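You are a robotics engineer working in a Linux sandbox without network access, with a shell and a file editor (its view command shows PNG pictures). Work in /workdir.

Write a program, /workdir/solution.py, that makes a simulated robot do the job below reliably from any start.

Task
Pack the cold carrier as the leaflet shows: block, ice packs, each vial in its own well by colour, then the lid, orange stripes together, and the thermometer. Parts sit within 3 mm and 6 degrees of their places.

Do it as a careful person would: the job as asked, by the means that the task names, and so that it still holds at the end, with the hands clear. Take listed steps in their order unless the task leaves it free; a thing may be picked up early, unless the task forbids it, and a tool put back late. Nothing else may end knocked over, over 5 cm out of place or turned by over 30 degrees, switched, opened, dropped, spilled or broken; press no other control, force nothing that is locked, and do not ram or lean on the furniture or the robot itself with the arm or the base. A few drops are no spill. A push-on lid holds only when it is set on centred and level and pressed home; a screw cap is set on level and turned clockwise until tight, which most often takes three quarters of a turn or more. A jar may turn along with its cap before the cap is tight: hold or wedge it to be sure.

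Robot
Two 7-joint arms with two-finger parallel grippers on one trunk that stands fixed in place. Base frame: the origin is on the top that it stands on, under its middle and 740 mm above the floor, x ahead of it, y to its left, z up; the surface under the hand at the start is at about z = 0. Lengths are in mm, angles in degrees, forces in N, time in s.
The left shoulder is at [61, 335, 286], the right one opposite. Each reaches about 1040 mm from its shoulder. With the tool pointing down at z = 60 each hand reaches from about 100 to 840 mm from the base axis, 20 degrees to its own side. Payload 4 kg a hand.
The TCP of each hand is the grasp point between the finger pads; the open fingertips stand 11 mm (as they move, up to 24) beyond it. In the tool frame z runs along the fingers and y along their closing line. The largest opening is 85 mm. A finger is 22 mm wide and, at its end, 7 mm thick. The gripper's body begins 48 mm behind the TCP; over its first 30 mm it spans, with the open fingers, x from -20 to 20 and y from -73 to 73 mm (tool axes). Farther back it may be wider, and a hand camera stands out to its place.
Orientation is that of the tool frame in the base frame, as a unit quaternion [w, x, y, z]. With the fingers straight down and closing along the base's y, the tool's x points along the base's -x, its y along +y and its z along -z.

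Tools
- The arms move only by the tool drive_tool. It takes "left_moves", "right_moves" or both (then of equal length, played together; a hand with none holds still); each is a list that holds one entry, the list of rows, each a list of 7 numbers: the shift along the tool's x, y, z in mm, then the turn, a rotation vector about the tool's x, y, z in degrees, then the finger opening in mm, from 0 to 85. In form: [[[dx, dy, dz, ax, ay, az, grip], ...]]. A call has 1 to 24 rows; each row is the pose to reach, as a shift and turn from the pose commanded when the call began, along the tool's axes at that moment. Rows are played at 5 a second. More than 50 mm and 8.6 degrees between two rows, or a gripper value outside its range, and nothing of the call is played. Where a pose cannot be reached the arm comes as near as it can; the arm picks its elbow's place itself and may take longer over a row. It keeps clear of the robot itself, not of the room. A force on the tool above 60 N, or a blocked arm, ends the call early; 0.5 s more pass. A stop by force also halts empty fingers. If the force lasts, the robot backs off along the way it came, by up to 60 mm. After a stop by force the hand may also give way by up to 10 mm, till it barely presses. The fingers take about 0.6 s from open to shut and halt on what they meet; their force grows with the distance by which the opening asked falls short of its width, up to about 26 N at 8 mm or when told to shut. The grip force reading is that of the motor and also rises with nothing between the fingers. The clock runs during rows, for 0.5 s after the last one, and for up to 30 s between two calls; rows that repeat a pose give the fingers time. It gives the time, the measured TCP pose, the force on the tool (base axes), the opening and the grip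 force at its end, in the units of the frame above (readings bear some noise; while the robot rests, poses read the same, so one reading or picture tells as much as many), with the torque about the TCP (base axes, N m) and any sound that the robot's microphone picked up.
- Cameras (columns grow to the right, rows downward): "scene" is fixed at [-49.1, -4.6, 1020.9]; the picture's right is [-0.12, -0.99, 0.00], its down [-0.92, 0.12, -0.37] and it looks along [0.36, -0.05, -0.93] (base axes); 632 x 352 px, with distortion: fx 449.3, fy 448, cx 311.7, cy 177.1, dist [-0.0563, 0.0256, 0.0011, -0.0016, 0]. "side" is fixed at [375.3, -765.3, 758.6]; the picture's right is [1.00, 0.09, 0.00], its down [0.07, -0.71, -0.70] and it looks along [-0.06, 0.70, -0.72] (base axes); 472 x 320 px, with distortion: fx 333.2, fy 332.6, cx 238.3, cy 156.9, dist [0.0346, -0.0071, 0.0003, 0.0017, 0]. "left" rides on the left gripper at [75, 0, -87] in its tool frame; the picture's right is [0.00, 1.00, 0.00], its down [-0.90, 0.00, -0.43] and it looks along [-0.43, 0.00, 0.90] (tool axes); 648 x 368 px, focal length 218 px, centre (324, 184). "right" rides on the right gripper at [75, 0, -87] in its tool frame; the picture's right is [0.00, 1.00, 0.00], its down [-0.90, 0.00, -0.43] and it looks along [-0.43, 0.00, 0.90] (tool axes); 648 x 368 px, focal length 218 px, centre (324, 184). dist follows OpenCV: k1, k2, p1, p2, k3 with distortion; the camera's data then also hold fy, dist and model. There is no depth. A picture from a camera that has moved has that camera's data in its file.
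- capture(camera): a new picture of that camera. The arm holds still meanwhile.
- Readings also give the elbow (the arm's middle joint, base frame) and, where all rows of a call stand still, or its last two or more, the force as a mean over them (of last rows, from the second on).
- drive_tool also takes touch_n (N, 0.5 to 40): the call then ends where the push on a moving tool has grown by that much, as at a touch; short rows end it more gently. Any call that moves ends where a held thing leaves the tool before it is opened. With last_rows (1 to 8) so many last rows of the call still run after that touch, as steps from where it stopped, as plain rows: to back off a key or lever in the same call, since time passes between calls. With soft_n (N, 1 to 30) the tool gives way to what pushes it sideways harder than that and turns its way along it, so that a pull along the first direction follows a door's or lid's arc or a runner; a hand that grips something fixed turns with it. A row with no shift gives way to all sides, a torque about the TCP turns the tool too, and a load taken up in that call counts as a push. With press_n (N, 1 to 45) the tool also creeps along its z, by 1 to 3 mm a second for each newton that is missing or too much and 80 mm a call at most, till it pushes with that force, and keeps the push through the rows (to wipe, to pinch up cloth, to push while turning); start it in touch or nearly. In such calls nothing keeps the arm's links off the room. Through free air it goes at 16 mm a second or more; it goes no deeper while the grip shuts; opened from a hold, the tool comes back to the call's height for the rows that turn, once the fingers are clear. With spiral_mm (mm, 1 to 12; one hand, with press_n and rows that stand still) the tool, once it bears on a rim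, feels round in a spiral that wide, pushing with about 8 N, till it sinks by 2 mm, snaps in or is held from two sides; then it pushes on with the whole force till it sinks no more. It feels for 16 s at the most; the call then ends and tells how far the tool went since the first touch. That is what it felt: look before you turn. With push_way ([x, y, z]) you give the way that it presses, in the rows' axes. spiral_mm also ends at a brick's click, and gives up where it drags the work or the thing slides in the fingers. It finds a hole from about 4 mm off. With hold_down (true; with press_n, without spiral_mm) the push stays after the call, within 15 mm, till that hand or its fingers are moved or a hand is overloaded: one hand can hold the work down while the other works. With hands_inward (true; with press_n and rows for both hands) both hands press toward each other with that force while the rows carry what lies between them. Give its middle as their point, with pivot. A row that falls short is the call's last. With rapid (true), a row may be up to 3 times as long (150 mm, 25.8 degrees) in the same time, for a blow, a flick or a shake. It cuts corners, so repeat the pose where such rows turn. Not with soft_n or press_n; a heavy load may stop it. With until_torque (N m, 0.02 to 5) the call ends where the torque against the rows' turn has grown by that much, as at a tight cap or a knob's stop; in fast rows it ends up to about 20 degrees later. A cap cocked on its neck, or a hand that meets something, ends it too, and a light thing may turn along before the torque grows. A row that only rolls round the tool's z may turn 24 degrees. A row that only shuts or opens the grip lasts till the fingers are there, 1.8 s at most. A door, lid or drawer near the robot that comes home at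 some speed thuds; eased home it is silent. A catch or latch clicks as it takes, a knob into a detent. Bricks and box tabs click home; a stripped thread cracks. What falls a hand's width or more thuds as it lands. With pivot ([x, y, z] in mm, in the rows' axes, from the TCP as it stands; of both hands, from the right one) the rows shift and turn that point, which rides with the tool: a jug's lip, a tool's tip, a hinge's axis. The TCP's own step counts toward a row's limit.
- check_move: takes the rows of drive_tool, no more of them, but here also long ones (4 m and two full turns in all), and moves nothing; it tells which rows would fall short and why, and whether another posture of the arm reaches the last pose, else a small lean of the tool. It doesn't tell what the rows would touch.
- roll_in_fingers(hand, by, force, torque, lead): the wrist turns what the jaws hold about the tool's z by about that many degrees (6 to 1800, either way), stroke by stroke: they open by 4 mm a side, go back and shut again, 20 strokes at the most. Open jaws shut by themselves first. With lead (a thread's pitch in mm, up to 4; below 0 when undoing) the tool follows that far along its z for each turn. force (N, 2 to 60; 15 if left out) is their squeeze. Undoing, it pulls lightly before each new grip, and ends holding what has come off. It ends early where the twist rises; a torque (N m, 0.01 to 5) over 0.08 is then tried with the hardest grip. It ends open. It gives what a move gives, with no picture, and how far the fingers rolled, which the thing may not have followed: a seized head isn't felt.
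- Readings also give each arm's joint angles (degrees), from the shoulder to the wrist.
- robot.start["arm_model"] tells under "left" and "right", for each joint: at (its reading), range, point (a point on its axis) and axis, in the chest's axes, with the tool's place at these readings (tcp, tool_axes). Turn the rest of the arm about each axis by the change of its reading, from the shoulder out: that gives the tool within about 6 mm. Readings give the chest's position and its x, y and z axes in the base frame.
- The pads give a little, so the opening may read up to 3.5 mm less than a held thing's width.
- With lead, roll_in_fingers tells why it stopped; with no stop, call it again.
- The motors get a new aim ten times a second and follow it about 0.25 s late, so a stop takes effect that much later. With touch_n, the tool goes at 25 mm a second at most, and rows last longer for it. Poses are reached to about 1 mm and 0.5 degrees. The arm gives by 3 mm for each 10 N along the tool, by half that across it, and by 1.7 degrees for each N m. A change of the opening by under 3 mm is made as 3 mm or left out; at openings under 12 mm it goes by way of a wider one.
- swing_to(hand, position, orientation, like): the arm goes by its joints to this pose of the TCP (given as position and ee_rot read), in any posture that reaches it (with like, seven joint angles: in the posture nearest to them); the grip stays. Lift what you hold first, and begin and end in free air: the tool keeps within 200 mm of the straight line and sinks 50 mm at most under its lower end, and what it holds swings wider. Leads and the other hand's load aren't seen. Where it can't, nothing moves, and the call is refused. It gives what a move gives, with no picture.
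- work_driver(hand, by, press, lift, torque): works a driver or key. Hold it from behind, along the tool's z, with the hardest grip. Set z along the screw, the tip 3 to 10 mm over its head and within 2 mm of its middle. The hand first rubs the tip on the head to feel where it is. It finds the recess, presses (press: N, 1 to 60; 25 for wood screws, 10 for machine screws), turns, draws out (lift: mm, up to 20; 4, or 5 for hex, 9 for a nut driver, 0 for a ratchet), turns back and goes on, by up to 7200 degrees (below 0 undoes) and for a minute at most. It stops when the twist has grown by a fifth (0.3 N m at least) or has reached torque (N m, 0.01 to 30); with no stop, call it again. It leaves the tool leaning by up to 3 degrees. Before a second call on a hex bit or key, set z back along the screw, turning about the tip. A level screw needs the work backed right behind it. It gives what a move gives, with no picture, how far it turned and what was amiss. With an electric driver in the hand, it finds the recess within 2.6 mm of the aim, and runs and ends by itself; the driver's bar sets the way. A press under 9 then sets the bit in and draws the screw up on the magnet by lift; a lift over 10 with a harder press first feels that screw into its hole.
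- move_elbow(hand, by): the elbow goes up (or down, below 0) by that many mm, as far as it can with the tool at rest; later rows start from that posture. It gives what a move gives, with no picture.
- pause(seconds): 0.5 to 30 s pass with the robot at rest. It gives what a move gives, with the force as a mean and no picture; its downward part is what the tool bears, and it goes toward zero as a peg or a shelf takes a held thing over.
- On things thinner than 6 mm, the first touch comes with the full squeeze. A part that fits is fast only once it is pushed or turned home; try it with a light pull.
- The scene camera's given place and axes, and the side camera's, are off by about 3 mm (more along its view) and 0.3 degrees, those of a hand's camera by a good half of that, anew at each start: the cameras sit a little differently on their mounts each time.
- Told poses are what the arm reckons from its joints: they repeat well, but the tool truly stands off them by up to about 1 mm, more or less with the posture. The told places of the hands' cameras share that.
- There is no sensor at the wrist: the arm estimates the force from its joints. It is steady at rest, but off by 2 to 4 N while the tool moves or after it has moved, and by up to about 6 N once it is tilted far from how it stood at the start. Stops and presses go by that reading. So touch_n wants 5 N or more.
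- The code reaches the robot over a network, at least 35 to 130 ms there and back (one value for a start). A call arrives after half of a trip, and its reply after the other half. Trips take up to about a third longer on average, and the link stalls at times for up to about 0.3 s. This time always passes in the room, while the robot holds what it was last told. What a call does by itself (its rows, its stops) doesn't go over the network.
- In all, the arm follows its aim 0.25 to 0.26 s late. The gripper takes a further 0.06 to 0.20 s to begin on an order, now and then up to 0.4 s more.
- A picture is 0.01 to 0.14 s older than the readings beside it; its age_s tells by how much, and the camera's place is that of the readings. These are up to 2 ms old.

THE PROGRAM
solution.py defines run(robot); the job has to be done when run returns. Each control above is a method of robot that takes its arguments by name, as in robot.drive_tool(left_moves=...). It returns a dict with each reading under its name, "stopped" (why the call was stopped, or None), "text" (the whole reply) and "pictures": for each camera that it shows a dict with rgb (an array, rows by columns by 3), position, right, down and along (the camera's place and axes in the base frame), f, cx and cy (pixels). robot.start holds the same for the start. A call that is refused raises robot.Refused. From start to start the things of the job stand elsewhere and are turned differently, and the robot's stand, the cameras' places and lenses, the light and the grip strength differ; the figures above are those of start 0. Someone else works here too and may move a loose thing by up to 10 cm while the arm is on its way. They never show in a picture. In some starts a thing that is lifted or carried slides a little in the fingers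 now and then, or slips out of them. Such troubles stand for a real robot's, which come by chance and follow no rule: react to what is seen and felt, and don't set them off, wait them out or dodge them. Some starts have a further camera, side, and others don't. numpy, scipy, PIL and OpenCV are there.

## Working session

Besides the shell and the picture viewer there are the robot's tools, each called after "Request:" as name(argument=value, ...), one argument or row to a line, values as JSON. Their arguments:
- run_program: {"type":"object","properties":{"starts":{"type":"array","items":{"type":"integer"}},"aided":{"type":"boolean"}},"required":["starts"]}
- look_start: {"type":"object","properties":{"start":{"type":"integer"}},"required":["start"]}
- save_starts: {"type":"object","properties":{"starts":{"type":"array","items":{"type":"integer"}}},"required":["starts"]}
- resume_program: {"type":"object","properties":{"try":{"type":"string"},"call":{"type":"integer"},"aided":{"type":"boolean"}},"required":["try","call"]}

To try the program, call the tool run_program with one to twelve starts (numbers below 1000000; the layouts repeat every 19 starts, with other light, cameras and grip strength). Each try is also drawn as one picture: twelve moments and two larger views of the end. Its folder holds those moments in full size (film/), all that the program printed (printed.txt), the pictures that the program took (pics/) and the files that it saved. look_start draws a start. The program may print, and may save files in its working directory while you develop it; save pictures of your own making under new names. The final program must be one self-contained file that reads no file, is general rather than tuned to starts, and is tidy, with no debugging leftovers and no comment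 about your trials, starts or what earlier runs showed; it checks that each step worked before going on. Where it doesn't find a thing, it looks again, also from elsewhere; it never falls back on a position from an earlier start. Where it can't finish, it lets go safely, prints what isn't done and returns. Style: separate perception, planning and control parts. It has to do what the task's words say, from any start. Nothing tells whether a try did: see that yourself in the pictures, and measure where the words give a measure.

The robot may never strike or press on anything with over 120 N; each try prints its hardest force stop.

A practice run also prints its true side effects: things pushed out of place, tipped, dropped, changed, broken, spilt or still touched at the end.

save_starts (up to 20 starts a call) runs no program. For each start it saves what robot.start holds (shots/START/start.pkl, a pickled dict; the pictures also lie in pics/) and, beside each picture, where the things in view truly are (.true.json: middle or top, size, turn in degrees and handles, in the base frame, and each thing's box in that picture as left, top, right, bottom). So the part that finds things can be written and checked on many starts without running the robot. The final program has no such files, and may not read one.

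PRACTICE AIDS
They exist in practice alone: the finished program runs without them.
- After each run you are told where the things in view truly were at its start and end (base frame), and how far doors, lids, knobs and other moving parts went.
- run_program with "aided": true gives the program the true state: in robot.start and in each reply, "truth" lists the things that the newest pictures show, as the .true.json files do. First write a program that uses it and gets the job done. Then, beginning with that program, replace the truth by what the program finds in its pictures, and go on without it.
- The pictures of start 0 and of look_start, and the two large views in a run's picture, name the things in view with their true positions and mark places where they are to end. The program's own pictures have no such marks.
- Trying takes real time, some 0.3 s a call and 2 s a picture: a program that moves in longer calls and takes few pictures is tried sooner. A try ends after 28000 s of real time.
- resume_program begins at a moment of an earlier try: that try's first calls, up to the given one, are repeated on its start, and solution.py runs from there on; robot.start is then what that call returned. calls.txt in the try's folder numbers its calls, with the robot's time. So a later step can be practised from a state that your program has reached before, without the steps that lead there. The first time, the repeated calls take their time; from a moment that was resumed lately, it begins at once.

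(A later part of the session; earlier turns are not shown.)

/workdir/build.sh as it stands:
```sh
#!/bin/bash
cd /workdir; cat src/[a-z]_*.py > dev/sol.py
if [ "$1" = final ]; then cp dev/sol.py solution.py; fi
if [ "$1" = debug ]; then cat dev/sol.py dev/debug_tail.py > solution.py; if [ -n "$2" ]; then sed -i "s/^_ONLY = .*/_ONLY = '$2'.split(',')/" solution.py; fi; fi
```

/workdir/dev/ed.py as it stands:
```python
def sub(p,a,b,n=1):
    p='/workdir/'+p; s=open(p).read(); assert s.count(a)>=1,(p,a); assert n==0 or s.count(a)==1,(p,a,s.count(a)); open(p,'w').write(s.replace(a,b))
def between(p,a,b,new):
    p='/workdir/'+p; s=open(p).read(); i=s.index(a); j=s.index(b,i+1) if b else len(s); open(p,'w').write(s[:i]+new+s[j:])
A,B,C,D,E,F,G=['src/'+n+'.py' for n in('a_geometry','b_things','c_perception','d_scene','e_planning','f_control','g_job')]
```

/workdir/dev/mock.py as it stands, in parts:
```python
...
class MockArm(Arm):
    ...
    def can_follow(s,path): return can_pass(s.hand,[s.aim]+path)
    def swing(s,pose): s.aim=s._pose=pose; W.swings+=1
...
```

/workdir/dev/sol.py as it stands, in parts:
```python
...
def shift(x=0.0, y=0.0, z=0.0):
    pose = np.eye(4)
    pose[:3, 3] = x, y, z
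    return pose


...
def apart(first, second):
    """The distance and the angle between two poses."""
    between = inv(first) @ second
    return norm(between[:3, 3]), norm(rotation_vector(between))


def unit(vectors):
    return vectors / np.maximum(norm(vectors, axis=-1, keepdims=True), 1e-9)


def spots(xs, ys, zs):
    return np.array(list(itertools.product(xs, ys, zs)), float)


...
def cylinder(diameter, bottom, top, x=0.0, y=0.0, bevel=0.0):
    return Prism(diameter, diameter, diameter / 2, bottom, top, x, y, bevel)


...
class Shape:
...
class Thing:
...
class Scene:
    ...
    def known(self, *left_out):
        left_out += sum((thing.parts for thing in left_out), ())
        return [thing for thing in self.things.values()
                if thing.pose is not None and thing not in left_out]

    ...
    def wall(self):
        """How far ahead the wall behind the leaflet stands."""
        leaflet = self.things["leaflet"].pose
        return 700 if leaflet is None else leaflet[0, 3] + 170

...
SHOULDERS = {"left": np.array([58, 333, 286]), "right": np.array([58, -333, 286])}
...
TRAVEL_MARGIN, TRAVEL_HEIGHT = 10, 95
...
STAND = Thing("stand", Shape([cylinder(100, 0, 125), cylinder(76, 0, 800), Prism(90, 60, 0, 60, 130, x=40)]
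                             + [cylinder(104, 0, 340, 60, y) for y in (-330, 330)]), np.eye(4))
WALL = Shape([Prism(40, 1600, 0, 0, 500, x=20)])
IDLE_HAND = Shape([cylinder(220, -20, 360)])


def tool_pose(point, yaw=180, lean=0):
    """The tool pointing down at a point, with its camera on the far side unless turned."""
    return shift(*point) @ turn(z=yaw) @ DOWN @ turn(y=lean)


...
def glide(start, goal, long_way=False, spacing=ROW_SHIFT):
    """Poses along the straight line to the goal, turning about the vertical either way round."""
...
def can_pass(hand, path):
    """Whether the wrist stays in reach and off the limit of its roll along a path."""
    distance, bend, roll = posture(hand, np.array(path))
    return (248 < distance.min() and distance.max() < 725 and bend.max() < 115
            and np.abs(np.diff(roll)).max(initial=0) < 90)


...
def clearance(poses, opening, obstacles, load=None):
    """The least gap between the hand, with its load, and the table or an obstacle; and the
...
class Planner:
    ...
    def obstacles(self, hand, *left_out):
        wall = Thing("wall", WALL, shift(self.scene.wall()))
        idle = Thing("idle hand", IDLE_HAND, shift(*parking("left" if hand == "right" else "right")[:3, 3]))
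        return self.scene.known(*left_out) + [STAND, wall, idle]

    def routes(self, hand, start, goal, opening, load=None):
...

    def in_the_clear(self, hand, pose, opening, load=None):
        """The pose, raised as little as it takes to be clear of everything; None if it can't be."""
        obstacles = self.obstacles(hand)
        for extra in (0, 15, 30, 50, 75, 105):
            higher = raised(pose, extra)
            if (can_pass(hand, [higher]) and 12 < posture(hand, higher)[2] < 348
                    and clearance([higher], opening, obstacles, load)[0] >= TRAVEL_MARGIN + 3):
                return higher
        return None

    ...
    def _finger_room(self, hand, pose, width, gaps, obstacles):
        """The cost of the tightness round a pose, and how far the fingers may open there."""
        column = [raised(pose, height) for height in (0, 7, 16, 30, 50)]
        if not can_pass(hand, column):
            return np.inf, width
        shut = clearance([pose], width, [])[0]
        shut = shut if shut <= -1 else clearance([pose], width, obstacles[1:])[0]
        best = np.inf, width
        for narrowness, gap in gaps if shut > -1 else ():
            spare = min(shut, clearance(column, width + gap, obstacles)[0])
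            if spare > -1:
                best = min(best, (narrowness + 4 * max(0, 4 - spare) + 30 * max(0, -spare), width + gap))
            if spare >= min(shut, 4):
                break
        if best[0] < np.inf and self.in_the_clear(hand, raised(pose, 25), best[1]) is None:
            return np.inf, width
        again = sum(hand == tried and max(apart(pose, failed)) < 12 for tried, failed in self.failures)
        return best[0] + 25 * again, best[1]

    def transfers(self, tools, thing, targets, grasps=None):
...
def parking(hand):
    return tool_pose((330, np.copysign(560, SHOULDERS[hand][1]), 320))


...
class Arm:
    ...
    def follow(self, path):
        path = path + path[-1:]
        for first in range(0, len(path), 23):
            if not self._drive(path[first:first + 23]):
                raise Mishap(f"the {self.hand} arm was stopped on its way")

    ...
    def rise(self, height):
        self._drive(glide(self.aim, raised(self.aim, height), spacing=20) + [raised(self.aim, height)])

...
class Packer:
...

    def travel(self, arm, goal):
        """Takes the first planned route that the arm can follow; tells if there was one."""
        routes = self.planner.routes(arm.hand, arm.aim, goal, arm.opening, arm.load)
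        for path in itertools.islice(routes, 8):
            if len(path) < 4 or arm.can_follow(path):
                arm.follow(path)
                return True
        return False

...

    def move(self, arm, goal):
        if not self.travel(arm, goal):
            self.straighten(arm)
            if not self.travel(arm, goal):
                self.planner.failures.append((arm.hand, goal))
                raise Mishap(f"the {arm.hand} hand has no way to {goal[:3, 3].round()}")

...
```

Request:
run_program(
  starts=[123,124,125,126,127,128],
  aided=true,
)

```text
start 123: the program ran to its end; ended at 631 s after 416 calls; force stops 0; side effects: none; picture: runs/028_start123/film.png
truly, at the start (base frame, mm): cold carrier base middle [189.0, -48.0, 26.0], turned 46.0 degrees; cold block middle [376.0, -215.0, 37.0], turned 12.0 degrees; cold carrier lid middle [367.0, 237.0, 63.0], turned 0.0 degrees; frozen vial middle [262.0, -233.0, 29.0], turned -90.0 degrees; frozen vial middle [262.0, -308.0, 29.0], turned -90.0 degrees; frozen vial middle [262.0, -383.0, 29.0], turned -90.0 degrees; frozen vial middle [197.0, -233.0, 29.0], turned -90.0 degrees; frozen vial middle [139.0, -347.0, 25.0], turned 113.0 degrees; frozen vial middle [225.0, -474.0, 25.0], turned -148.0 degrees; ice pack middle [207.0, 258.0, 37.0], turned -90.0 degrees; ice pack middle [207.0, 158.0, 37.0], turned -90.0 degrees; dial thermometer middle [483.0, -307.0, 24.0], turned 48.0 degrees; cold carrier leaflet middle [544.0, -50.0, 133.0], turned -90.0 degrees; vial board middle [287.0, -308.0, 19.0], turned -90.0 degrees; ice pack board middle [287.0, 208.0, 8.0], turned -90.0 degrees
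truly, at the end (base frame, mm): cold carrier base middle [189.0, -48.0, 26.0], turned 46.0 degrees; cold block middle [189.0, -47.0, 45.0], turned 46.0 degrees; cold carrier lid middle [189.0, -49.0, 89.0], turned 46.0 degrees; frozen vial middle [199.0, -57.0, 65.0], turned -21.0 degrees; frozen vial middle [222.0, -32.0, 65.0], turned 29.0 degrees; frozen vial middle [155.0, -61.0, 65.0], turned -3.0 degrees; frozen vial middle [179.0, -38.0, 65.0], turned -80.0 degrees; frozen vial middle [203.0, -14.0, 65.0], turned 176.0 degrees; frozen vial middle [175.0, -81.0, 65.0], turned 18.0 degrees; ice pack middle [236.0, 0.0, 49.0], turned -134.0 degrees; ice pack middle [141.0, -96.0, 49.0], turned -134.0 degrees; dial thermometer middle [204.0, 14.0, 102.0], turned 46.0 degrees; teal t-shirt middle [304.0, 480.0, 49.0], its own corners (two of the hem, then the upper outer ends) [[313.0, 387.0, 10.0], [285.0, 490.0, 7.0], [434.0, 399.0, 17.0], [244.0, 412.0, 6.0]], the middle of its top edge [336.0, 589.0, 10.0], 12% lying open; laundry basket middle [327.0, 488.0, 43.0], turned 0.0 degrees; vial board middle [287.0, -308.0, 19.0], turned -90.0 degrees
The carrier is packed.
calls 416 time 630.6 cpu 105

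start 124: the program ran to its end; ended at 577 s after 433 calls; force stops 0; side effects: none; picture: runs/028_start124/film.png
truly, at the start (base frame, mm): cold carrier base middle [373.0, 193.0, 26.0], turned -7.0 degrees; cold block middle [455.0, -27.0, 37.0], turned 118.0 degrees; cold carrier lid middle [497.0, 452.0, 63.0], turned -178.0 degrees; frozen vial middle [353.0, -31.0, 29.0], turned -89.0 degrees; frozen vial middle [354.0, -106.0, 29.0], turned -89.0 degrees; frozen vial middle [417.0, -255.0, 25.0], turned -22.0 degrees; frozen vial middle [288.0, -32.0, 29.0], turned -89.0 degrees; frozen vial middle [289.0, -107.0, 29.0], turned -89.0 degrees; frozen vial middle [364.0, -259.0, 25.0], turned -147.0 degrees; ice pack middle [300.0, 470.0, 37.0], turned -90.0 degrees; ice pack middle [301.0, 370.0, 37.0], turned -90.0 degrees; dial thermometer middle [595.0, -79.0, 16.0], turned -86.0 degrees; teal t-shirt middle [404.0, 680.0, 49.0], its own corners (two of the hem, then the upper outer ends) [[413.0, 587.0, 10.0], [385.0, 690.0, 7.0], [534.0, 599.0, 17.0], [344.0, 612.0, 6.0]], the middle of its top edge [436.0, 789.0, 10.0], 12% lying open; laundry basket middle [427.0, 688.0, 43.0], turned 0.0 degrees; ice pack board middle [380.0, 421.0, 8.0], turned -90.0 degrees; vial board middle [379.0, -106.0, 19.0], turned -89.0 degrees
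truly, at the end (base frame, mm): cold carrier base middle [374.0, 193.0, 26.0], turned -7.0 degrees; cold block middle [374.0, 194.0, 45.0], turned 173.0 degrees; cold carrier lid middle [373.0, 192.0, 89.0], turned -7.0 degrees; frozen vial middle [373.0, 180.0, 65.0], turned -56.0 degrees; frozen vial middle [407.0, 176.0, 65.0], turned -53.0 degrees; frozen vial middle [342.0, 211.0, 65.0], turned 27.0 degrees; frozen vial middle [376.0, 207.0, 65.0], turned -47.0 degrees; frozen vial middle [410.0, 203.0, 65.0], turned -63.0 degrees; frozen vial middle [340.0, 184.0, 65.0], turned -111.0 degrees; ice pack middle [441.0, 185.0, 49.0], turned 173.0 degrees; ice pack middle [306.0, 201.0, 49.0], turned 173.0 degrees; dial thermometer middle [432.0, 219.0, 102.0], turned -6.0 degrees; teal t-shirt middle [404.0, 680.0, 49.0], its own corners (two of the hem, then the upper outer ends) [[413.0, 587.0, 10.0], [385.0, 690.0, 7.0], [534.0, 599.0, 17.0], [344.0, 612.0, 6.0]], the middle of its top edge [436.0, 789.0, 10.0], 12% lying open; laundry basket middle [427.0, 688.0, 43.0], turned 0.0 degrees; ice pack board middle [380.0, 421.0, 8.0], turned -90.0 degrees
The carrier is packed.
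calls 433 time 577.3 cpu 116

start 125: the program ran to its end; ended at 560 s after 422 calls; force stops 0; side effects: none; picture: runs/028_start125/film.png
truly, at the start (base frame, mm): cold carrier base middle [373.0, -60.0, 26.0], turned -158.0 degrees; cold block middle [436.0, -237.0, 37.0], turned 85.0 degrees; cold carrier lid middle [422.0, 223.0, 63.0], turned -99.0 degrees; frozen vial middle [362.0, -233.0, 29.0], turned -90.0 degrees; frozen vial middle [362.0, -308.0, 29.0], turned -90.0 degrees; frozen vial middle [373.0, -456.0, 25.0], turned -86.0 degrees; frozen vial middle [297.0, -233.0, 29.0], turned -90.0 degrees; frozen vial middle [238.0, -320.0, 25.0], turned -66.0 degrees; frozen vial middle [297.0, -383.0, 29.0], turned -90.0 degrees; ice pack middle [297.0, 237.0, 37.0], turned -85.0 degrees; ice pack middle [305.0, 137.0, 37.0], turned -85.0 degrees; dial thermometer middle [524.0, -449.0, 16.0], turned -97.0 degrees; vial board middle [387.0, -308.0, 19.0], turned -90.0 degrees; ice pack board middle [381.0, 194.0, 8.0], turned -85.0 degrees; cold carrier leaflet middle [644.0, -50.0, 133.0], turned -90.0 degrees
truly, at the end (base frame, mm): cold carrier base middle [373.0, -60.0, 26.0], turned -158.0 degrees; cold block middle [373.0, -59.0, 45.0], turned 22.0 degrees; cold carrier lid middle [373.0, -60.0, 89.0], turned -158.0 degrees; frozen vial middle [367.0, -46.0, 65.0], turned -49.0 degrees; frozen vial middle [337.0, -59.0, 65.0], turned -40.0 degrees; frozen vial middle [409.0, -59.0, 65.0], turned -31.0 degrees; frozen vial middle [379.0, -72.0, 65.0], turned -70.0 degrees; frozen vial middle [347.0, -85.0, 65.0], turned -43.0 degrees; frozen vial middle [399.0, -33.0, 65.0], turned -45.0 degrees; ice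 pack middle [311.0, -86.0, 49.0], turned -158.0 degrees; ice pack middle [437.0, -34.0, 49.0], turned -158.0 degrees; dial thermometer middle [334.0, -113.0, 102.0], turned -162.0 degrees; teal t-shirt middle [404.0, 480.0, 49.0], its own corners (two of the hem, then the upper outer ends) [[413.0, 387.0, 10.0], [385.0, 490.0, 7.0], [534.0, 399.0, 17.0], [344.0, 412.0, 6.0]], the middle of its top edge [436.0, 589.0, 10.0], 12% lying open; laundry basket middle [427.0, 488.0, 43.0], turned 0.0 degrees; vial board middle [387.0, -308.0, 19.0], turned -90.0 degrees
The carrier is packed.
calls 422 time 559.6 cpu 120

start 126: the program ran to its end; ended at 501 s after 392 calls; force stops 0; side effects: none; picture: runs/028_start126/film.png
truly, at the start (base frame, mm): cold carrier base middle [428.0, 188.0, 26.0], turned 177.0 degrees; cold block middle [443.0, -26.0, 37.0], turned 15.0 degrees; cold carrier lid middle [526.0, 439.0, 63.0], turned -3.0 degrees; frozen vial middle [362.0, -33.0, 29.0], turned -90.0 degrees; frozen vial middle [362.0, -108.0, 29.0], turned -90.0 degrees; frozen vial middle [350.0, -260.0, 25.0], turned 141.0 degrees; frozen vial middle [297.0, -33.0, 29.0], turned -90.0 degrees; frozen vial middle [297.0, -108.0, 29.0], turned -90.0 degrees; frozen vial middle [297.0, -183.0, 29.0], turned -90.0 degrees; ice pack middle [307.0, 458.0, 37.0], turned -90.0 degrees; ice pack middle [307.0, 358.0, 37.0], turned -90.0 degrees; dial thermometer middle [530.0, -194.0, 19.0], turned -53.0 degrees; ice pack board middle [387.0, 408.0, 8.0], turned -90.0 degrees; vial board middle [387.0, -108.0, 19.0], turned -90.0 degrees; cold carrier leaflet middle [644.0, 150.0, 133.0], turned -90.0 degrees; teal t-shirt middle [404.0,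 680.0, 49.0], its own corners (two of the hem, then the upper outer ends) [[413.0, 587.0, 10.0], [385.0, 690.0, 7.0], [534.0, 599.0, 17.0], [344.0, 612.0, 6.0]], the middle of its top edge [436.0, 789.0, 10.0], 12% lying open
truly, at the end (base frame, mm): cold carrier base middle [429.0, 188.0, 26.0], turned 177.0 degrees; cold block middle [429.0, 187.0, 45.0], turned -3.0 degrees; cold carrier lid middle [429.0, 187.0, 89.0], turned 177.0 degrees; frozen vial middle [430.0, 202.0, 65.0], turned -96.0 degrees; frozen vial middle [396.0, 204.0, 65.0], turned -82.0 degrees; frozen vial middle [462.0, 172.0, 65.0], turned -178.0 degrees; frozen vial middle [429.0, 173.0, 65.0], turned -55.0 degrees; frozen vial middle [395.0, 175.0, 65.0], turned -52.0 degrees; frozen vial middle [464.0, 200.0, 65.0], turned -68.0 degrees; ice pack middle [496.0, 183.0, 49.0], turned 176.0 degrees; ice pack middle [360.0, 193.0, 49.0], turned 176.0 degrees; dial thermometer middle [371.0, 156.0, 102.0], turned 178.0 degrees; teal t-shirt middle [404.0, 680.0, 49.0], its own corners (two of the hem, then the upper outer ends) [[413.0, 587.0, 10.0], [385.0, 690.0, 7.0], [534.0, 599.0, 17.0], [344.0, 612.0, 6.0]], the middle of its top edge [436.0, 789.0, 10.0], 12% lying open; laundry basket middle [427.0, 688.0, 43.0], turned 0.0 degrees; ice pack board middle [387.0, 408.0, 8.0], turned -90.0 degrees
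The carrier is packed.
calls 392 time 500.8 cpu 93

start 127: the program ran to its end; ended at 477 s after 360 calls; force stops 0; side effects: none; picture: runs/028_start127/film.png
truly, at the start (base frame, mm): cold carrier base middle [335.0, -64.0, 26.0], turned 174.0 degrees; cold block middle [462.0, -268.0, 37.0], turned -90.0 degrees; cold carrier lid middle [441.0, 210.0, 63.0], turned -88.0 degrees; frozen vial middle [362.0, -233.0, 29.0], turned -90.0 degrees; frozen vial middle [362.0, -308.0, 29.0], turned -90.0 degrees; frozen vial middle [356.0, -471.0, 25.0], turned 39.0 degrees; frozen vial middle [297.0, -233.0, 29.0], turned -90.0 degrees; frozen vial middle [297.0, -308.0, 29.0], turned -90.0 degrees; frozen vial middle [177.0, -431.0, 25.0], turned 128.0 degrees; ice pack middle [299.0, 255.0, 37.0], turned -88.0 degrees; ice pack middle [303.0, 155.0, 37.0], turned -88.0 degrees; dial thermometer middle [462.0, -383.0, 28.0], turned -90.0 degrees; vial board middle [387.0, -308.0, 19.0], turned -90.0 degrees; cold carrier leaflet middle [644.0, -50.0, 133.0], turned -90.0 degrees; ice pack board middle [381.0, 208.0, 8.0], turned -88.0 degrees
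truly, at the end (base frame, mm): cold carrier base middle [335.0, -64.0, 26.0], turned 174.0 degrees; cold block middle [336.0, -64.0, 45.0], turned -6.0 degrees; cold carrier lid middle [336.0, -65.0, 89.0], turned 174.0 degrees; frozen vial middle [338.0, -49.0, 65.0], turned -46.0 degrees; frozen vial middle [304.0, -46.0, 65.0], turned -35.0 degrees; frozen vial middle [368.0, -81.0, 65.0], turned 89.0 degrees; frozen vial middle [334.0, -77.0, 65.0], turned -82.0 degrees; frozen vial middle [300.0, -74.0, 65.0], turned -73.0 degrees; frozen vial middle [371.0, -53.0, 65.0], turned -141.0 degrees; ice pack middle [267.0, -58.0, 49.0], turned 174.0 degrees; ice pack middle [403.0, -72.0, 49.0], turned 174.0 degrees; dial thermometer middle [277.0, -92.0, 102.0], turned 171.0 degrees; teal t-shirt middle [404.0, 480.0, 49.0], its own corners (two of the hem, then the upper outer ends) [[413.0, 387.0, 10.0], [385.0, 490.0, 7.0], [534.0, 399.0, 17.0], [344.0, 412.0, 6.0]], the middle of its top edge [436.0, 589.0, 10.0], 12% lying open; laundry basket middle [427.0, 488.0, 43.0], turned 0.0 degrees; vial board middle [387.0, -308.0, 19.0], turned -90.0 degrees
The carrier is packed.
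calls 360 time 477.0 cpu 79

start 128: the program ran to its end; ended at 579 s after 510 calls; force stops 0; side effects: none; picture: runs/028_start128/film.png
truly, at the start (base frame, mm): cold carrier base middle [189.0, 149.0, 26.0], turned 99.0 degrees; cold block middle [397.0, -82.0, 37.0], turned -76.0 degrees; cold carrier lid middle [347.0, 408.0, 63.0], turned -90.0 degrees; frozen vial middle [262.0, -33.0, 29.0], turned -90.0 degrees; frozen vial middle [262.0, -108.0, 29.0], turned -90.0 degrees; frozen vial middle [262.0, -183.0, 29.0], turned -90.0 degrees; frozen vial middle [197.0, -33.0, 29.0], turned -90.0 degrees; frozen vial middle [197.0, -108.0, 29.0], turned -90.0 degrees; frozen vial middle [76.0, -186.0, 25.0], turned 153.0 degrees; ice pack middle [207.0, 458.0, 37.0], turned -90.0 degrees; ice pack middle [207.0, 358.0, 37.0], turned -90.0 degrees; dial thermometer middle [362.0, -183.0, 28.0], turned -90.0 degrees; cold carrier leaflet middle [544.0, 150.0, 133.0], turned -90.0 degrees; teal t-shirt middle [304.0, 680.0, 49.0], its own corners (two of the hem, then the upper outer ends) [[313.0, 587.0, 10.0], [285.0, 690.0, 7.0], [434.0, 599.0, 17.0], [244.0, 612.0, 6.0]], the middle of its top edge [336.0, 789.0, 10.0], 12% lying open; vial board middle [287.0, -108.0, 19.0], turned -90.0 degrees; laundry basket middle [327.0, 688.0, 43.0], turned 0.0 degrees
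truly, at the end (base frame, mm): cold carrier base middle [189.0, 149.0, 26.0], turned 99.0 degrees; cold block middle [188.0, 149.0, 45.0], turned -81.0 degrees; cold carrier lid middle [188.0, 148.0, 89.0], turned 100.0 degrees; frozen vial middle [202.0, 152.0, 65.0], turned -72.0 degrees; frozen vial middle [197.0, 185.0, 65.0], turned -58.0 degrees; frozen vial middle [180.0, 113.0, 65.0], turned -89.0 degrees; frozen vial middle [175.0, 146.0, 65.0], turned -85.0 degrees; frozen vial middle [170.0, 180.0, 65.0], turned -69.0 degrees; frozen vial middle [207.0, 118.0, 65.0], turned -178.0 degrees; ice pack middle [200.0, 81.0, 49.0], turned -81.0 degrees; ice pack middle [177.0, 215.0, 49.0], turned -80.0 degrees; dial thermometer middle [145.0, 198.0, 102.0], turned 101.0 degrees; teal t-shirt middle [304.0, 680.0, 49.0], its own corners (two of the hem, then the upper outer ends) [[313.0, 587.0, 10.0], [285.0, 690.0, 7.0], [434.0, 599.0, 17.0], [244.0, 612.0, 6.0]], the middle of its top edge [336.0, 789.0, 10.0], 12% lying open; laundry basket middle [327.0, 688.0, 43.0], turned 0.0 degrees; ice pack board middle [287.0, 408.0, 8.0], turned -90.0 degrees
Trying again: a swing was refused: it found no way there; nothing moved.
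Trying again: a swing was refused: it found no way there; nothing moved.
Trying again: a swing was refused: it found no way there; nothing moved.
Trying again: a swing was refused: it found no way there; nothing moved.
Trying again: a swing was refused: it found no way there; nothing moved.
Trying again: a swing was refused: it found no way there; nothing moved.
Trying again: a swing was refused: it found no way there; nothing moved.
Trying again: a swing was refused: it found no way there; nothing moved.
The carrier is packed.
calls 510 time 579.2 cpu 94
```

```bash
cd /workdir/dev; f=../runs/028_start128/log.txt; n=$(grep -n "MISHAP" $f | head -1 | cut -d: -f1); sed -n "$((n-32)),$((n+22))p" $f | cut -c1-260; echo ...; n=$(grep -n "MISHAP" $f | tail -1 | cut -d: -f1); sed -n "$((n-3)),$((n+25))p" $f | cut -c1-200
```

```text
find[45] white vial ok 0.44/0.00 hint 0.44 [169.7,180.5,66.7 t0.0 y9.6] err(-0.3,0.5,1.7) true t0 y-72.0  0.1s
== carry_out yellow vial
  #217 304s r n23 (327.4,-560.4,319.9 l0 y180) g60 w60.5 F[-1, 1, 2] j[1, 7, 49, 98, -6, 77, 48] 
  #218 305s r n1 (329.3,-560.1,319.8 l0 y180) g60 w60.5 F[-1, 1, 1] j[2, 8, 49, 98, -6, 76, 48] 
== inspect left yellow vial 
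  #220 311s l n23 (153.6,-90.6,229.7 l0 y57) g35 w35.6 F[-1, -2, -2] j[51, 26, -38, 95, 17, 66, 28] 
  #221 313s l n8 (31.3,-133.7,200.1 l0 y40) g35 w35.6 F[0, 0, 0] j[67, 33, -41, 91, 23, 64, 26] 
  #223 314s l n3 (77.0,-187.4,199.4 l0 y40) g35 w35.6 F[-1, 0, 1] j[66, 39, -39, 80, 25, 70, 33] 
find[46] yellow vial ok 0.52/0.00 hint 0.52 [76.0,-185.4,25.7 t2.0 y-5.1] err(-0.0,0.6,0.7) true t0 y153.0  0.3s
== inspect left yellow vial 
  #226 317s l n6 (27.1,-133.1,127.5 l2 y40) g35 w35.6 F[-1, -1, 0] j[72, 38, -37, 96, 29, 56, 20] 
  #228 319s l n3 (72.5,-186.7,127.5 l2 y40) g35 w35.6 F[0, -2, 1] j[69, 44, -36, 85, 30, 61, 28] 
find[47] yellow vial ok 0.56/0.00 hint 0.54 [75.9,-185.7,25.8 t0.0 y-5.1] err(-0.1,0.3,0.8) true t0 y153.0  0.3s
== pick left yellow vial c34 pick(75.9,-185.7,57.4 l0 y40) place(208.4,117.4,98.2 l1 y-171) o35/27
  #230 check: left hand would fall short: row 1, 2 (row 1: the arm would meet the other arm; short by 3.0 mm and 2.0 degrees; another posture of the arm reaches the last pose)
  #231 check: left hand would fall short: row 1, 2, 3, 4 (row 1: the arm would meet the other arm; short by 20.0 mm and 0.0 degrees; another posture of the arm reaches the last pose)
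  #232 check: left hand would fall short: row 1, 2, 3, 4, 5, 6 (row 1: the arm would meet the other arm; short by 23.0 mm and 0.0 degrees; another posture of the arm reaches the last pose)
  #233 check: left hand would fall short: row 1, 2, 3, 4, 5, 6 (row 1: the arm would meet the other arm; short by 40.0 mm and 0.0 degrees; another posture of the arm reaches the last pose)
  #234 check: left hand would fall short: row 1, 2, 3, 4, 5, 6, 7, 8, 9 (row 1: the arm would meet the other arm; short by 43.0 mm and 0.0 degrees; another posture of the arm reaches the last pose)
  #235 check: left hand would fall short: row 1, 2, 3, 4, 5, 6, 7, 8, 9, 10, 11, 12, 13 (row 1: the arm would meet the other arm; short by 23.0 mm and 0.0 degrees; another posture of the arm reaches the last pose)
  #236 check: left hand would fall short: row 1, 2, 3, 4, 5, 6, 7, 8, 9, 10, 11, 12, 13, 14, 15, 16, 17 (row 1: the arm would meet the other arm; short by 23.0 mm and 0.0 degrees; another posture of the arm reaches the last pose)
  #237 check: left hand would fall short: row 1, 2, 3, 4, 5, 6, 7, 8, 9 (row 1: the arm would meet the other arm; short by 34.0 mm and 1.0 degrees; another posture of the arm reaches the last pose)
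  #238 check: left hand would fall short: row 1, 2, 3, 4 (row 1: the arm would meet the other arm; short by 74.0 mm and 0.0 degrees; another posture of the arm reaches the last pose)
  #239 check: left hand would fall short: row 1, 2, 3, 4 (row 1: the arm would meet the other arm; short by 81.0 mm and 0.0 degrees; another posture of the arm reaches the last pose)
  #240 check: left hand would fall short: row 1, 2, 3, 4, 5 (row 1: the arm would meet the other arm; short by 77.0 mm and 0.0 degrees; another posture of the arm reaches the last pose)
  #241 check: left hand would fall short: row 1, 2, 3, 4, 5 (row 1: the arm would meet the other arm; short by 87.0 mm and 0.0 degrees; another posture of the arm reaches the last pose)
  #242 check: left hand would fall short: row 1, 2, 3, 4 (row 1: the arm would meet the other arm; short by 45.0 mm and 0.0 degrees; another posture of the arm reaches the last pose)
  #243 check: left hand would fall short: row 1, 2, 3, 4, 5, 6 (row 1: the arm would meet the other arm; short by 45.0 mm and 0.0 degrees; another posture of the arm reaches the last pose)
  #244 check: left hand would fall short: row 1, 2, 3 (row 1: the arm would meet the other arm; short by 69.0 mm and 2.0 degrees; another posture of the arm reaches the last pose)
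  #245 check: left hand would fall short: row 1, 2, 3, 4, 5 (row 1: the arm would meet the other arm; short by 73.0 mm and 0.0 degrees; another posture of the arm reaches the last pose)
  #246 323s l n13 (72.1,-186.5,127.7 l2 y40) g35 w35.6 F[0, -1, 1] j[69, 44, -36, 86, 30, 61, 28]  {'left hand out of reach, approached as far as the arm can': 'row 1 (row 1: the arm would meet the other arm; short by 19.0 mm and 0.0 degrees)'}
  #247 swing_to REFUSED it found no way there; nothing moved
!! MISHAP a swing was refused: it found no way there; nothing moved
== recover 
  #248 324s l n4 (72.1,-186.5,127.7 l2 y40) g35 w35.6 F[0, -2, 1] j[69, 44, -36, 86, 30, 61, 28]  {'left hand out of reach, approached as far as the arm can': 'row 1 (row 1: the arm would meet the other arm; short by 20.0 mm and 0.0 degrees)'}
== carry_out yellow vial
== inspect left yellow vial 
  #249 check: left hand would fall short: row 1, 2, 3, 4, 5, 6, 7, 8, 9, 10, 11, 12, 13 (row 1: the arm would meet the other arm; short by 45.0 mm and 0.0 degrees; another posture of the arm reaches the last pose)
  #250 check: left hand would fall short: row 1, 2, 3, 4, 5, 6, 7, 8, 9, 10, 11, 12, 13, 14, 15, 16, 17, 18, 19, 20, 21, 22 (row 1: the arm would meet the other arm; short by 37.0 mm and 0.0 degrees; another posture of the arm reaches the last pose)
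  #251 check: left hand would fall short: row 1, 2, 3, 4, 5, 6, 7, 8, 9, 10, 11, 12, 13 (row 1: the arm would meet the other arm; short by 60.0 mm and 0.0 degrees; another posture of the arm reaches the last pose)
  #252 check: left hand would fall short: row 1, 2, 3, 4 (row 1: the arm would meet the other arm; short by 74.0 mm and 0.0 degrees; another posture of the arm reaches the last pose)
  #253 check: left hand would fall short: row 1, 2, 3, 4 (row 1: the arm would meet the other arm; short by 81.0 mm and 0.0 degrees; another posture of the arm reaches the last pose)
  #254 check: left hand would fall short: row 1, 2, 3, 4, 5 (row 1: the arm would meet the other arm; short by 77.0 mm and 0.0 degrees; another posture of the arm reaches the last pose)
  #255 check: left hand would fall short: row 1, 2, 3, 4, 5 (row 1: the arm would meet the other arm; short by 87.0 mm and 0.0 degrees; another posture of the arm reaches the last pose)
  #256 check: left hand would fall short: row 1, 2, 3, 4 (row 1: the arm would meet the other arm; short by 45.0 mm and 0.0 degrees; another posture of the arm reaches the last pose)
  #257 check: left hand would fall short: row 1, 2, 3, 4, 5, 6 (row 1: the arm would meet the other arm; short by 45.0 mm and 0.0 degrees; another posture of the arm reaches the last pose)
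  #258 check: left hand would fall short: row 1, 2, 3 (row 1: the arm would meet the other arm; short by 69.0 mm and 2.0 degrees; another posture of the arm reaches the last pose)
  #259 check: left hand would fall short: row 1, 2, 3, 4, 5 (row 1: the arm would meet the other arm; short by 73.0 mm and 0.0 degrees; another posture of the arm reaches the last pose)
  #260 327s l n13 (72.1,-186.5,127.7 l2 y40) g35 w35.6 F[0, -2, 1] j[69, 44, -36, 86, 30, 61, 28]  {'left hand out of reach, approached as far as the arm can': 'row 1 (row 1: the arm would meet the other arm; short by 19.0 mm and 0.0 degrees)'}
  #261 swing_to REFUSED it found no way there; nothing moved
!! MISHAP a swing was refused: it found no way there; nothing moved
== recover 
  #262 328s l n4 (72.1,-186.5,127.7 l2 y40) g35 w35.6 F[0, -2, 1] j[69, 44, -36, 86, 30, 61, 28]  {'left hand out of reach, approached as far as the arm can': 'row 1 (row 1: the arm would meet the other arm; short by 20.0 mm and 0.0 degrees)'}
== carry_out yellow vial
== inspect left yellow vial 
...
  #343 check: left hand would fall short: row 1, 2, 3, 4, 5 (row 1: the arm would meet the other arm; short by 73.0 mm and 0.0 degrees; another posture of the arm reaches the last pose)
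  #344 352s l n13 (72.1,-186.5,127.7 l2 y40) g35 w35.6 F[0, -2, 0] j[69, 44, -36, 86, 30, 61, 28]  {'left hand out of reach, approached as far as the arm can': 'row 1 (row 1: the arm would meet the ot
  #345 swing_to REFUSED it found no way there; nothing moved
!! MISHAP a swing was refused: it found no way there; nothing moved
== recover 
  #346 354s l n4 (72.1,-186.5,127.7 l2 y40) g35 w35.6 F[0, -2, 1] j[69, 44, -36, 86, 30, 61, 28]  {'left hand out of reach, approached as far as the arm can': 'row 1 (row 1: the arm would meet the oth
== carry_out yellow vial
== inspect left yellow vial 
  #347 check: left hand would fall short: row 1, 2, 3, 4, 5, 6, 7, 8, 9, 10, 11, 12, 13 (row 1: the arm would meet the other arm; short by 45.0 mm and 0.0 degrees; another posture of the arm reaches t
  #348 check: left hand would fall short: row 1, 2, 3, 4, 5, 6, 7, 8, 9, 10, 11, 12, 13, 14, 15, 16, 17, 18, 19, 20, 21, 22 (row 1: the arm would meet the other arm; short by 37.0 mm and 0.0 degrees; 
  #349 check: left hand would fall short: row 1, 2, 3, 4, 5, 6, 7, 8, 9, 10, 11, 12, 13 (row 1: the arm would meet the other arm; short by 60.0 mm and 0.0 degrees; another posture of the arm reaches t
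  #350 check: left hand would fall short: row 1, 2, 3, 4 (row 1: the arm would meet the other arm; short by 74.0 mm and 0.0 degrees; another posture of the arm reaches the last pose)
  #351 check: left hand would fall short: row 1, 2, 3, 4 (row 1: the arm would meet the other arm; short by 81.0 mm and 0.0 degrees; another posture of the arm reaches the last pose)
  #352 check: left hand would fall short: row 1, 2, 3, 4, 5 (row 1: the arm would meet the other arm; short by 77.0 mm and 0.0 degrees; another posture of the arm reaches the last pose)
  #353 check: left hand would fall short: row 1, 2, 3, 4, 5 (row 1: the arm would meet the other arm; short by 87.0 mm and 0.0 degrees; another posture of the arm reaches the last pose)
  #354 check: left hand would fall short: row 1, 2, 3, 4 (row 1: the arm would meet the other arm; short by 45.0 mm and 0.0 degrees; another posture of the arm reaches the last pose)
  #355 check: left hand would fall short: row 1, 2, 3, 4, 5, 6 (row 1: the arm would meet the other arm; short by 45.0 mm and 0.0 degrees; another posture of the arm reaches the last pose)
  #356 check: left hand would fall short: row 1, 2, 3 (row 1: the arm would meet the other arm; short by 69.0 mm and 2.0 degrees; another posture of the arm reaches the last pose)
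  #357 check: left hand would fall short: row 1, 2, 3, 4, 5 (row 1: the arm would meet the other arm; short by 73.0 mm and 0.0 degrees; another posture of the arm reaches the last pose)
  #358 357s l n13 (72.1,-186.5,127.7 l2 y40) g35 w35.6 F[0, -2, 1] j[69, 44, -36, 86, 30, 61, 28]  {'left hand out of reach, approached as far as the arm can': 'row 1 (row 1: the arm would meet the ot
  #359 361s l swing_to n1 (379.7,333.1,349.8 l0 y-180) g0 w35.6 F[0, 0, -1] j[3, 1, 4, 98, 0, 81, 1] {'hand': 'left', 'position': [380.0, 333.0, 350.0], 'orientation': [0.0, 1.0, -6.123233995736766e-1
  #361 366s l n21 (128.8,-141.2,128.0 l0 y130) g35 w35.6 F[-1, -1, 2] j[60, 39, -34, 95, 26, 55, -53] 
  #363 367s l n3 (75.6,-186.5,128.0 l0 y130) g35 w35.6 F[-1, 0, 0] j[69, 43, -33, 86, 26, 59, -58] 
find[48] yellow vial ok 0.59/0.00 hint 0.58 [76.2,-185.9,25.7 t0.0 y-5.1] err(0.2,0.1,0.7) true t0 y153.0  0.3s
== pick left yellow vial c31 pick(76.3,-185.9,57.3 l0 y130) place(208.4,117.4,98.2 l1 y-171) o35/27
  #366 370s l n5 (75.8,-186.3,82.8 l0 y130) g35 w35.6 F[2, -1, 1] j[70, 46, -31, 89, 28, 53, -60] 
  #367 372s l n6 (76.2,-186.8,69.9 l0 y130) g35 w35.6 F[-1, -2, 2] j[70, 47, -30, 89, 28, 51, -60] {'touch_n': 9}
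  #368 374s l n6 (76.4,-186.0,56.9 l0 y130) g35 w35.6 F[0, -1, 1] j[71, 48, -30, 90, 29, 50, -61] {'touch_n': 9}
  #369 375s l n1 (76.2,-186.3,58.0 l0 y130) g0 w13.2 F[0, -1, 1] j[71, 48, -30, 90, 29, 50, -61] 
```

```bash
cd /workdir/dev; for r in ../runs/02[45678]*; do echo $(basename $r) $(grep "needle" $r/log.txt | grep thermometer | tail -1 | sed 's/.*\[\(.*\) t[0-9.]* y\([-0-9.]*\)\].*true t\([0-9.]*\) y\([-0-9.]*\).*needle \([-0-9.]*\).*/est \2 true \4 tilt \3 needle \5/') $(grep "find.* lid " $r/log.txt | tail -1 | sed 's/.*\[\(.*\) t[0-9.]* y\([-0-9.]*\)\].*true t\([0-9.]*\) y\([-0-9.]*\).*/lid est \2 true \4/'); done
```

```text
024_start100 est 23.6 true 24.0 tilt 0 needle -1.8 lid est 25.4 true 25.0
024_start101 lid est -88.6 true -89.0
024_start104 lid est 0.5 true 0.0
024_start105 est -5.9 true -6.0 tilt 0 needle 0.9 lid est -6.8 true -7.0
024_start106 lid est -99.4 true -99.0
024_start107 lid est -3.1 true -3.0
024_start108 lid est -87.8 true -88.0
024_start109 est 99.6 true 100.0 tilt 0 needle 0.3 lid est 99.3 true 99.0
024_start111 lid est -90.0 true -90.0
025_start101 est 4.1 true 4.0 tilt 0 needle -0.9 lid est 5.0 true 5.0
025_start104 est 45.4 true 46.0 tilt 0 needle -0.5 lid est 45.8 true 46.0
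025_start106 est -160.0 true -160.0 tilt 0 needle -2.3 lid est -157.8 true -158.0
025_start107 est 179.6 true -179.0 tilt 0 needle 3.1 lid est 176.5 true 177.0
025_start108 est 170.8 true 171.0 tilt 0 needle -2.9 lid est 173.7 true 174.0
025_start111 est -6.0 true -5.0 tilt 0 needle -1.8 lid est -4.2 true -4.0
026_start112 est -33.0 true -34.0 tilt 0 needle -0.0 lid est -33.0 true -33.0
026_start113 est -175.3 true -175.0 tilt 0 needle 0.1 lid est -175.3 true -175.0
026_start114 est 0.3 true 0.0 tilt 0 needle -0.4 lid est 0.7 true 1.0
026_start115 lid est -90.3 true -90.0
026_start116 est -1.7 true -2.0 tilt 0 needle -0.1 lid est -1.6 true -2.0
026_start117 est 6.0 true 6.0 tilt 0 needle -0.4 lid est 6.4 true 6.0
027_start115 est 100.4 true 101.0 tilt 0 needle -0.4 lid est 100.9 true 101.0
027_start118 est -4.4 true -4.0 tilt 0 needle -0.7 lid est -3.7 true -4.0
027_start119 est 25.5 true 25.0 tilt 0 needle -0.0 lid est 25.6 true 26.0
027_start120 est 3.3 true 3.0 tilt 0 needle -1.3 lid est 4.6 true 5.0
027_start121 est 69.2 true 70.0 tilt 0 needle -0.3 lid est 69.5 true 70.0
027_start122 est -5.5 true -6.0 tilt 0 needle 1.2 lid est -6.6 true -7.0
028_start123 est 45.3 true 46.0 tilt 0 needle -0.3 lid est 45.6 true 46.0
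028_start124 est -6.1 true -6.0 tilt 0 needle 0.7 lid est -6.7 true -7.0
028_start125 est -160.5 true -162.0 tilt 0 needle -2.4 lid est -158.1 true -158.0
028_start126 est 177.8 true 178.0 tilt 0 needle 1.2 lid est 176.6 true 177.0
028_start127 est 171.1 true 171.0 tilt 0 needle -2.8 lid est 173.9 true 174.0
028_start128 est 100.6 true 101.0 tilt 0 needle 1.1 lid est 99.5 true 100.0
```

```bash
cd /workdir/dev; export OMP_NUM_THREADS=1 OPENBLAS_NUM_THREADS=1
grep -h "check:\|out of reach" ../runs/02[45678]*/log.txt | sed 's/.*(row [0-9]*: \([^;]*\);.*/\1/' | sort | uniq -c | sort -rn | head; for r in ../runs/02[45678]*; do n=$(grep -c "check:" $r/log.txt); [ $n -gt 0 ] && echo -n "$(basename $r):$n "; done; echo
cat > e1.py <<'EOF'
from ed import *
sub(E,'''IDLE_HAND = Shape([cylinder(220, -20, 360)])
''','''IDLE_HAND = Shape([cylinder(220, -20, 360)])
IDLE_UPPER_ARM = Shape([cylinder(140, -286, 420)])
''')
sub(E,'''        wall = Thing("wall", WALL, shift(self.scene.wall()))
        idle = Thing("idle hand", IDLE_HAND, shift(*parking("left" if hand == "right" else "right")[:3, 3]))
        return self.scene.known(*left_out) + [STAND, wall, idle]
''','''        idle = "left" if hand == "right" else "right"
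        return self.scene.known(*left_out) + [
            STAND, Thing("wall", WALL, shift(self.scene.wall())),
            Thing("idle hand", IDLE_HAND, shift(*parking(idle)[:3, 3])),
            Thing("idle upper arm", IDLE_UPPER_ARM, shift(*SHOULDERS[idle]))]
''')
sub(E,'''    def in_the_clear(self''','''    def side_steps(self, hand, start, goal, opening, load=None):
        """Short paths out of a tight corner, those that lead toward the goal first."""
        obstacles = self.obstacles(hand)
        margin = min(TRAVEL_MARGIN, clearance([start], opening, obstacles, load)[0])
        ways = [unit(way) for way in spots((-1, 0, 1), (-1, 0, 1), (0, 1)) if way.any()]
        for way in sorted(ways, key=lambda way: way @ (start - goal)[:3, 3]):
            path = glide(start, shift(*70 * way) @ start, spacing=18)
            if can_pass(hand, path) and clearance(path, opening, obstacles, load)[0] >= margin:
                yield path

    def in_the_clear(self''')
sub(E,'''        again = sum(hand == tried and max(apart(pose, failed)) < 12 for tried, failed in self.failures)
        return best[0] + 25 * again, best[1]
''','''        again = sum(max(0, 40 - max(apart(pose, failed)))
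                    for tried, failed in self.failures if tried == hand)
        return best[0] + again, best[1]
''')
between(G,'    def travel(self','    def move(self','''    def take_first(self, arm, paths, goal):
        """Takes the first of the planner's paths that the arm can follow; tells if there was one."""
        for path in itertools.islice(paths(arm.hand, arm.aim, goal, arm.opening, arm.load), 8):
            if len(path) < 4 or arm.can_follow(path):
                arm.follow(path)
                return True
        return False

    def travel(self, arm, goal):
        return self.take_first(arm, self.planner.routes, goal)

    def straighten(self, arm):
        """Brings the arm into the posture that the planner reckons with."""
        home = tool_pose((380, SHOULDERS[arm.hand][1], 350))
        for _ in range(4):
            if self.travel(arm, home) or not self.take_first(arm, self.planner.side_steps, home):
                break
        if arm.aim[2, 3] < home[2, 3] - 10:
            arm.rise(home[2, 3] - arm.aim[2, 3])
        arm.swing(home)

''')
EOF
python e1.py; ../build.sh debug;  timeout 500 python mock.py "[0]" "[61,66,70,71,74]" -v | grep -v "c[0-3]\?[0-9] (" | cut -c1-150
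```

```text
    121 the arm would meet the other arm
     32 joint 6, 7 at its end (1 is at the shoulder)
      5 joint 1 at its end (1 is at the shoulder)
      3 joint 5, 7 at its end (1 is at the shoulder)
024_start106:8 025_start106:8 026_start116:3 026_start117:5 028_start126:16 028_start128:104 
    pick white vial right c40 (255,-376,63 l19 y171) (365,-60,98 l20 y-153)
    pick yellow vial right c43 (197,-446,59 l20 y140) (290,-81,98 l20 y-93)
61 4 seed 0 ok calls 202 rows 1356 pics 77 swings 0 6s
    pick first ice pack left c42 (209,158,80 l9 y179) (142,-97,90 l9 y135)
    pick white vial right c85 (152,-348,59 l39 y174) (208,-1,97 l39 y-119)
    pick blue vial right c45 (265,-302,61 l20 y-121) (217,-28,97 l20 y-44)
    pick thermometer right c294 (478,-314,26 l34 y59) (500,-483,23 l55 y-90)
    pick thermometer right c132 (499,-445,30 l35 y90) (217,17,134 l54 y-179)
66 9 seed 0 ok calls 231 rows 1659 pics 82 swings 0 18s
    pick yellow vial right c50 (182,-434,58 l20 y141) (371,-47,97 l19 y-96)
70 13 seed 0 ok calls 206 rows 1352 pics 80 swings 0 6s
    pick first ice pack left c58 (214,357,82 l19 y179) (207,82,93 l20 y-170)
    pick second ice pack left c61 (214,457,82 l20 y-179) (185,216,93 l20 y-170)
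    pick blue vial right c44 (261,-108,60 l0 y-126) (197,184,96 l0 y-170)
    pick thermometer right c57 (359,-182,62 l6 y-129) (146,198,136 l0 y-5)
71 14 seed 0 ok calls 204 rows 1357 pics 77 swings 0 8s
    pick yellow vial right c41 (224,-448,59 l20 y148) (168,-18,98 l19 y-123)
    pick blue vial right c41 (267,-307,62 l20 y-176) (225,-55,98 l19 y-123)
74 17 seed 0 ok calls 202 rows 1322 pics 77 swings 0 6s
```

Request:
resume_program(
  try="028_start128",
  call=228,
  aided=true,
)

```text
start 128: the program ran to its end; ended at 630 s after 214 calls; force stops 0; side effects: none; picture: runs/029_start128/film.png
truly, at the start (base frame, mm): cold carrier base middle [189.0, 149.0, 26.0], turned 99.0 degrees; cold block middle [397.0, -82.0, 37.0], turned -76.0 degrees; cold carrier lid middle [347.0, 408.0, 63.0], turned -90.0 degrees; frozen vial middle [262.0, -33.0, 29.0], turned -90.0 degrees; frozen vial middle [262.0, -108.0, 29.0], turned -90.0 degrees; frozen vial middle [262.0, -183.0, 29.0], turned -90.0 degrees; frozen vial middle [197.0, -33.0, 29.0], turned -90.0 degrees; frozen vial middle [197.0, -108.0, 29.0], turned -90.0 degrees; frozen vial middle [76.0, -186.0, 25.0], turned 153.0 degrees; ice pack middle [207.0, 458.0, 37.0], turned -90.0 degrees; ice pack middle [207.0, 358.0, 37.0], turned -90.0 degrees; dial thermometer middle [362.0, -183.0, 28.0], turned -90.0 degrees; cold carrier leaflet middle [544.0, 150.0, 133.0], turned -90.0 degrees; teal t-shirt middle [304.0, 680.0, 49.0], its own corners (two of the hem, then the upper outer ends) [[313.0, 587.0, 10.0], [285.0, 690.0, 7.0], [434.0, 599.0, 17.0], [244.0, 612.0, 6.0]], the middle of its top edge [336.0, 789.0, 10.0], 12% lying open; vial board middle [287.0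, -108.0, 19.0], turned -90.0 degrees; laundry basket middle [327.0, 688.0, 43.0], turned 0.0 degrees
truly, at the end (base frame, mm): cold carrier base middle [189.0, 149.0, 26.0], turned 99.0 degrees; cold block middle [188.0, 149.0, 45.0], turned -81.0 degrees; cold carrier lid middle [188.0, 149.0, 89.0], turned 100.0 degrees; frozen vial middle [201.0, 152.0, 65.0], turned -67.0 degrees; frozen vial middle [196.0, 185.0, 65.0], turned -62.0 degrees; frozen vial middle [180.0, 113.0, 65.0], turned -89.0 degrees; frozen vial middle [175.0, 147.0, 65.0], turned -84.0 degrees; frozen vial middle [169.0, 180.0, 65.0], turned -69.0 degrees; frozen vial middle [208.0, 117.0, 65.0], turned 132.0 degrees; ice pack middle [200.0, 82.0, 49.0], turned -81.0 degrees; ice pack middle [177.0, 215.0, 49.0], turned -80.0 degrees; dial thermometer middle [145.0, 198.0, 102.0], turned 101.0 degrees; teal t-shirt middle [304.0, 680.0, 49.0], its own corners (two of the hem, then the upper outer ends) [[313.0, 587.0, 10.0], [285.0, 690.0, 7.0], [434.0, 599.0, 17.0], [244.0, 612.0, 6.0]], the middle of its top edge [336.0, 789.0, 10.0], 12% lying open; laundry basket middle [327.0, 688.0, 43.0], turned 0.0 degrees; ice pack board middle [287.0, 408.0, 8.0], turned -90.0 degrees
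The carrier is packed.
calls 214 time 630.0 cpu 65
```

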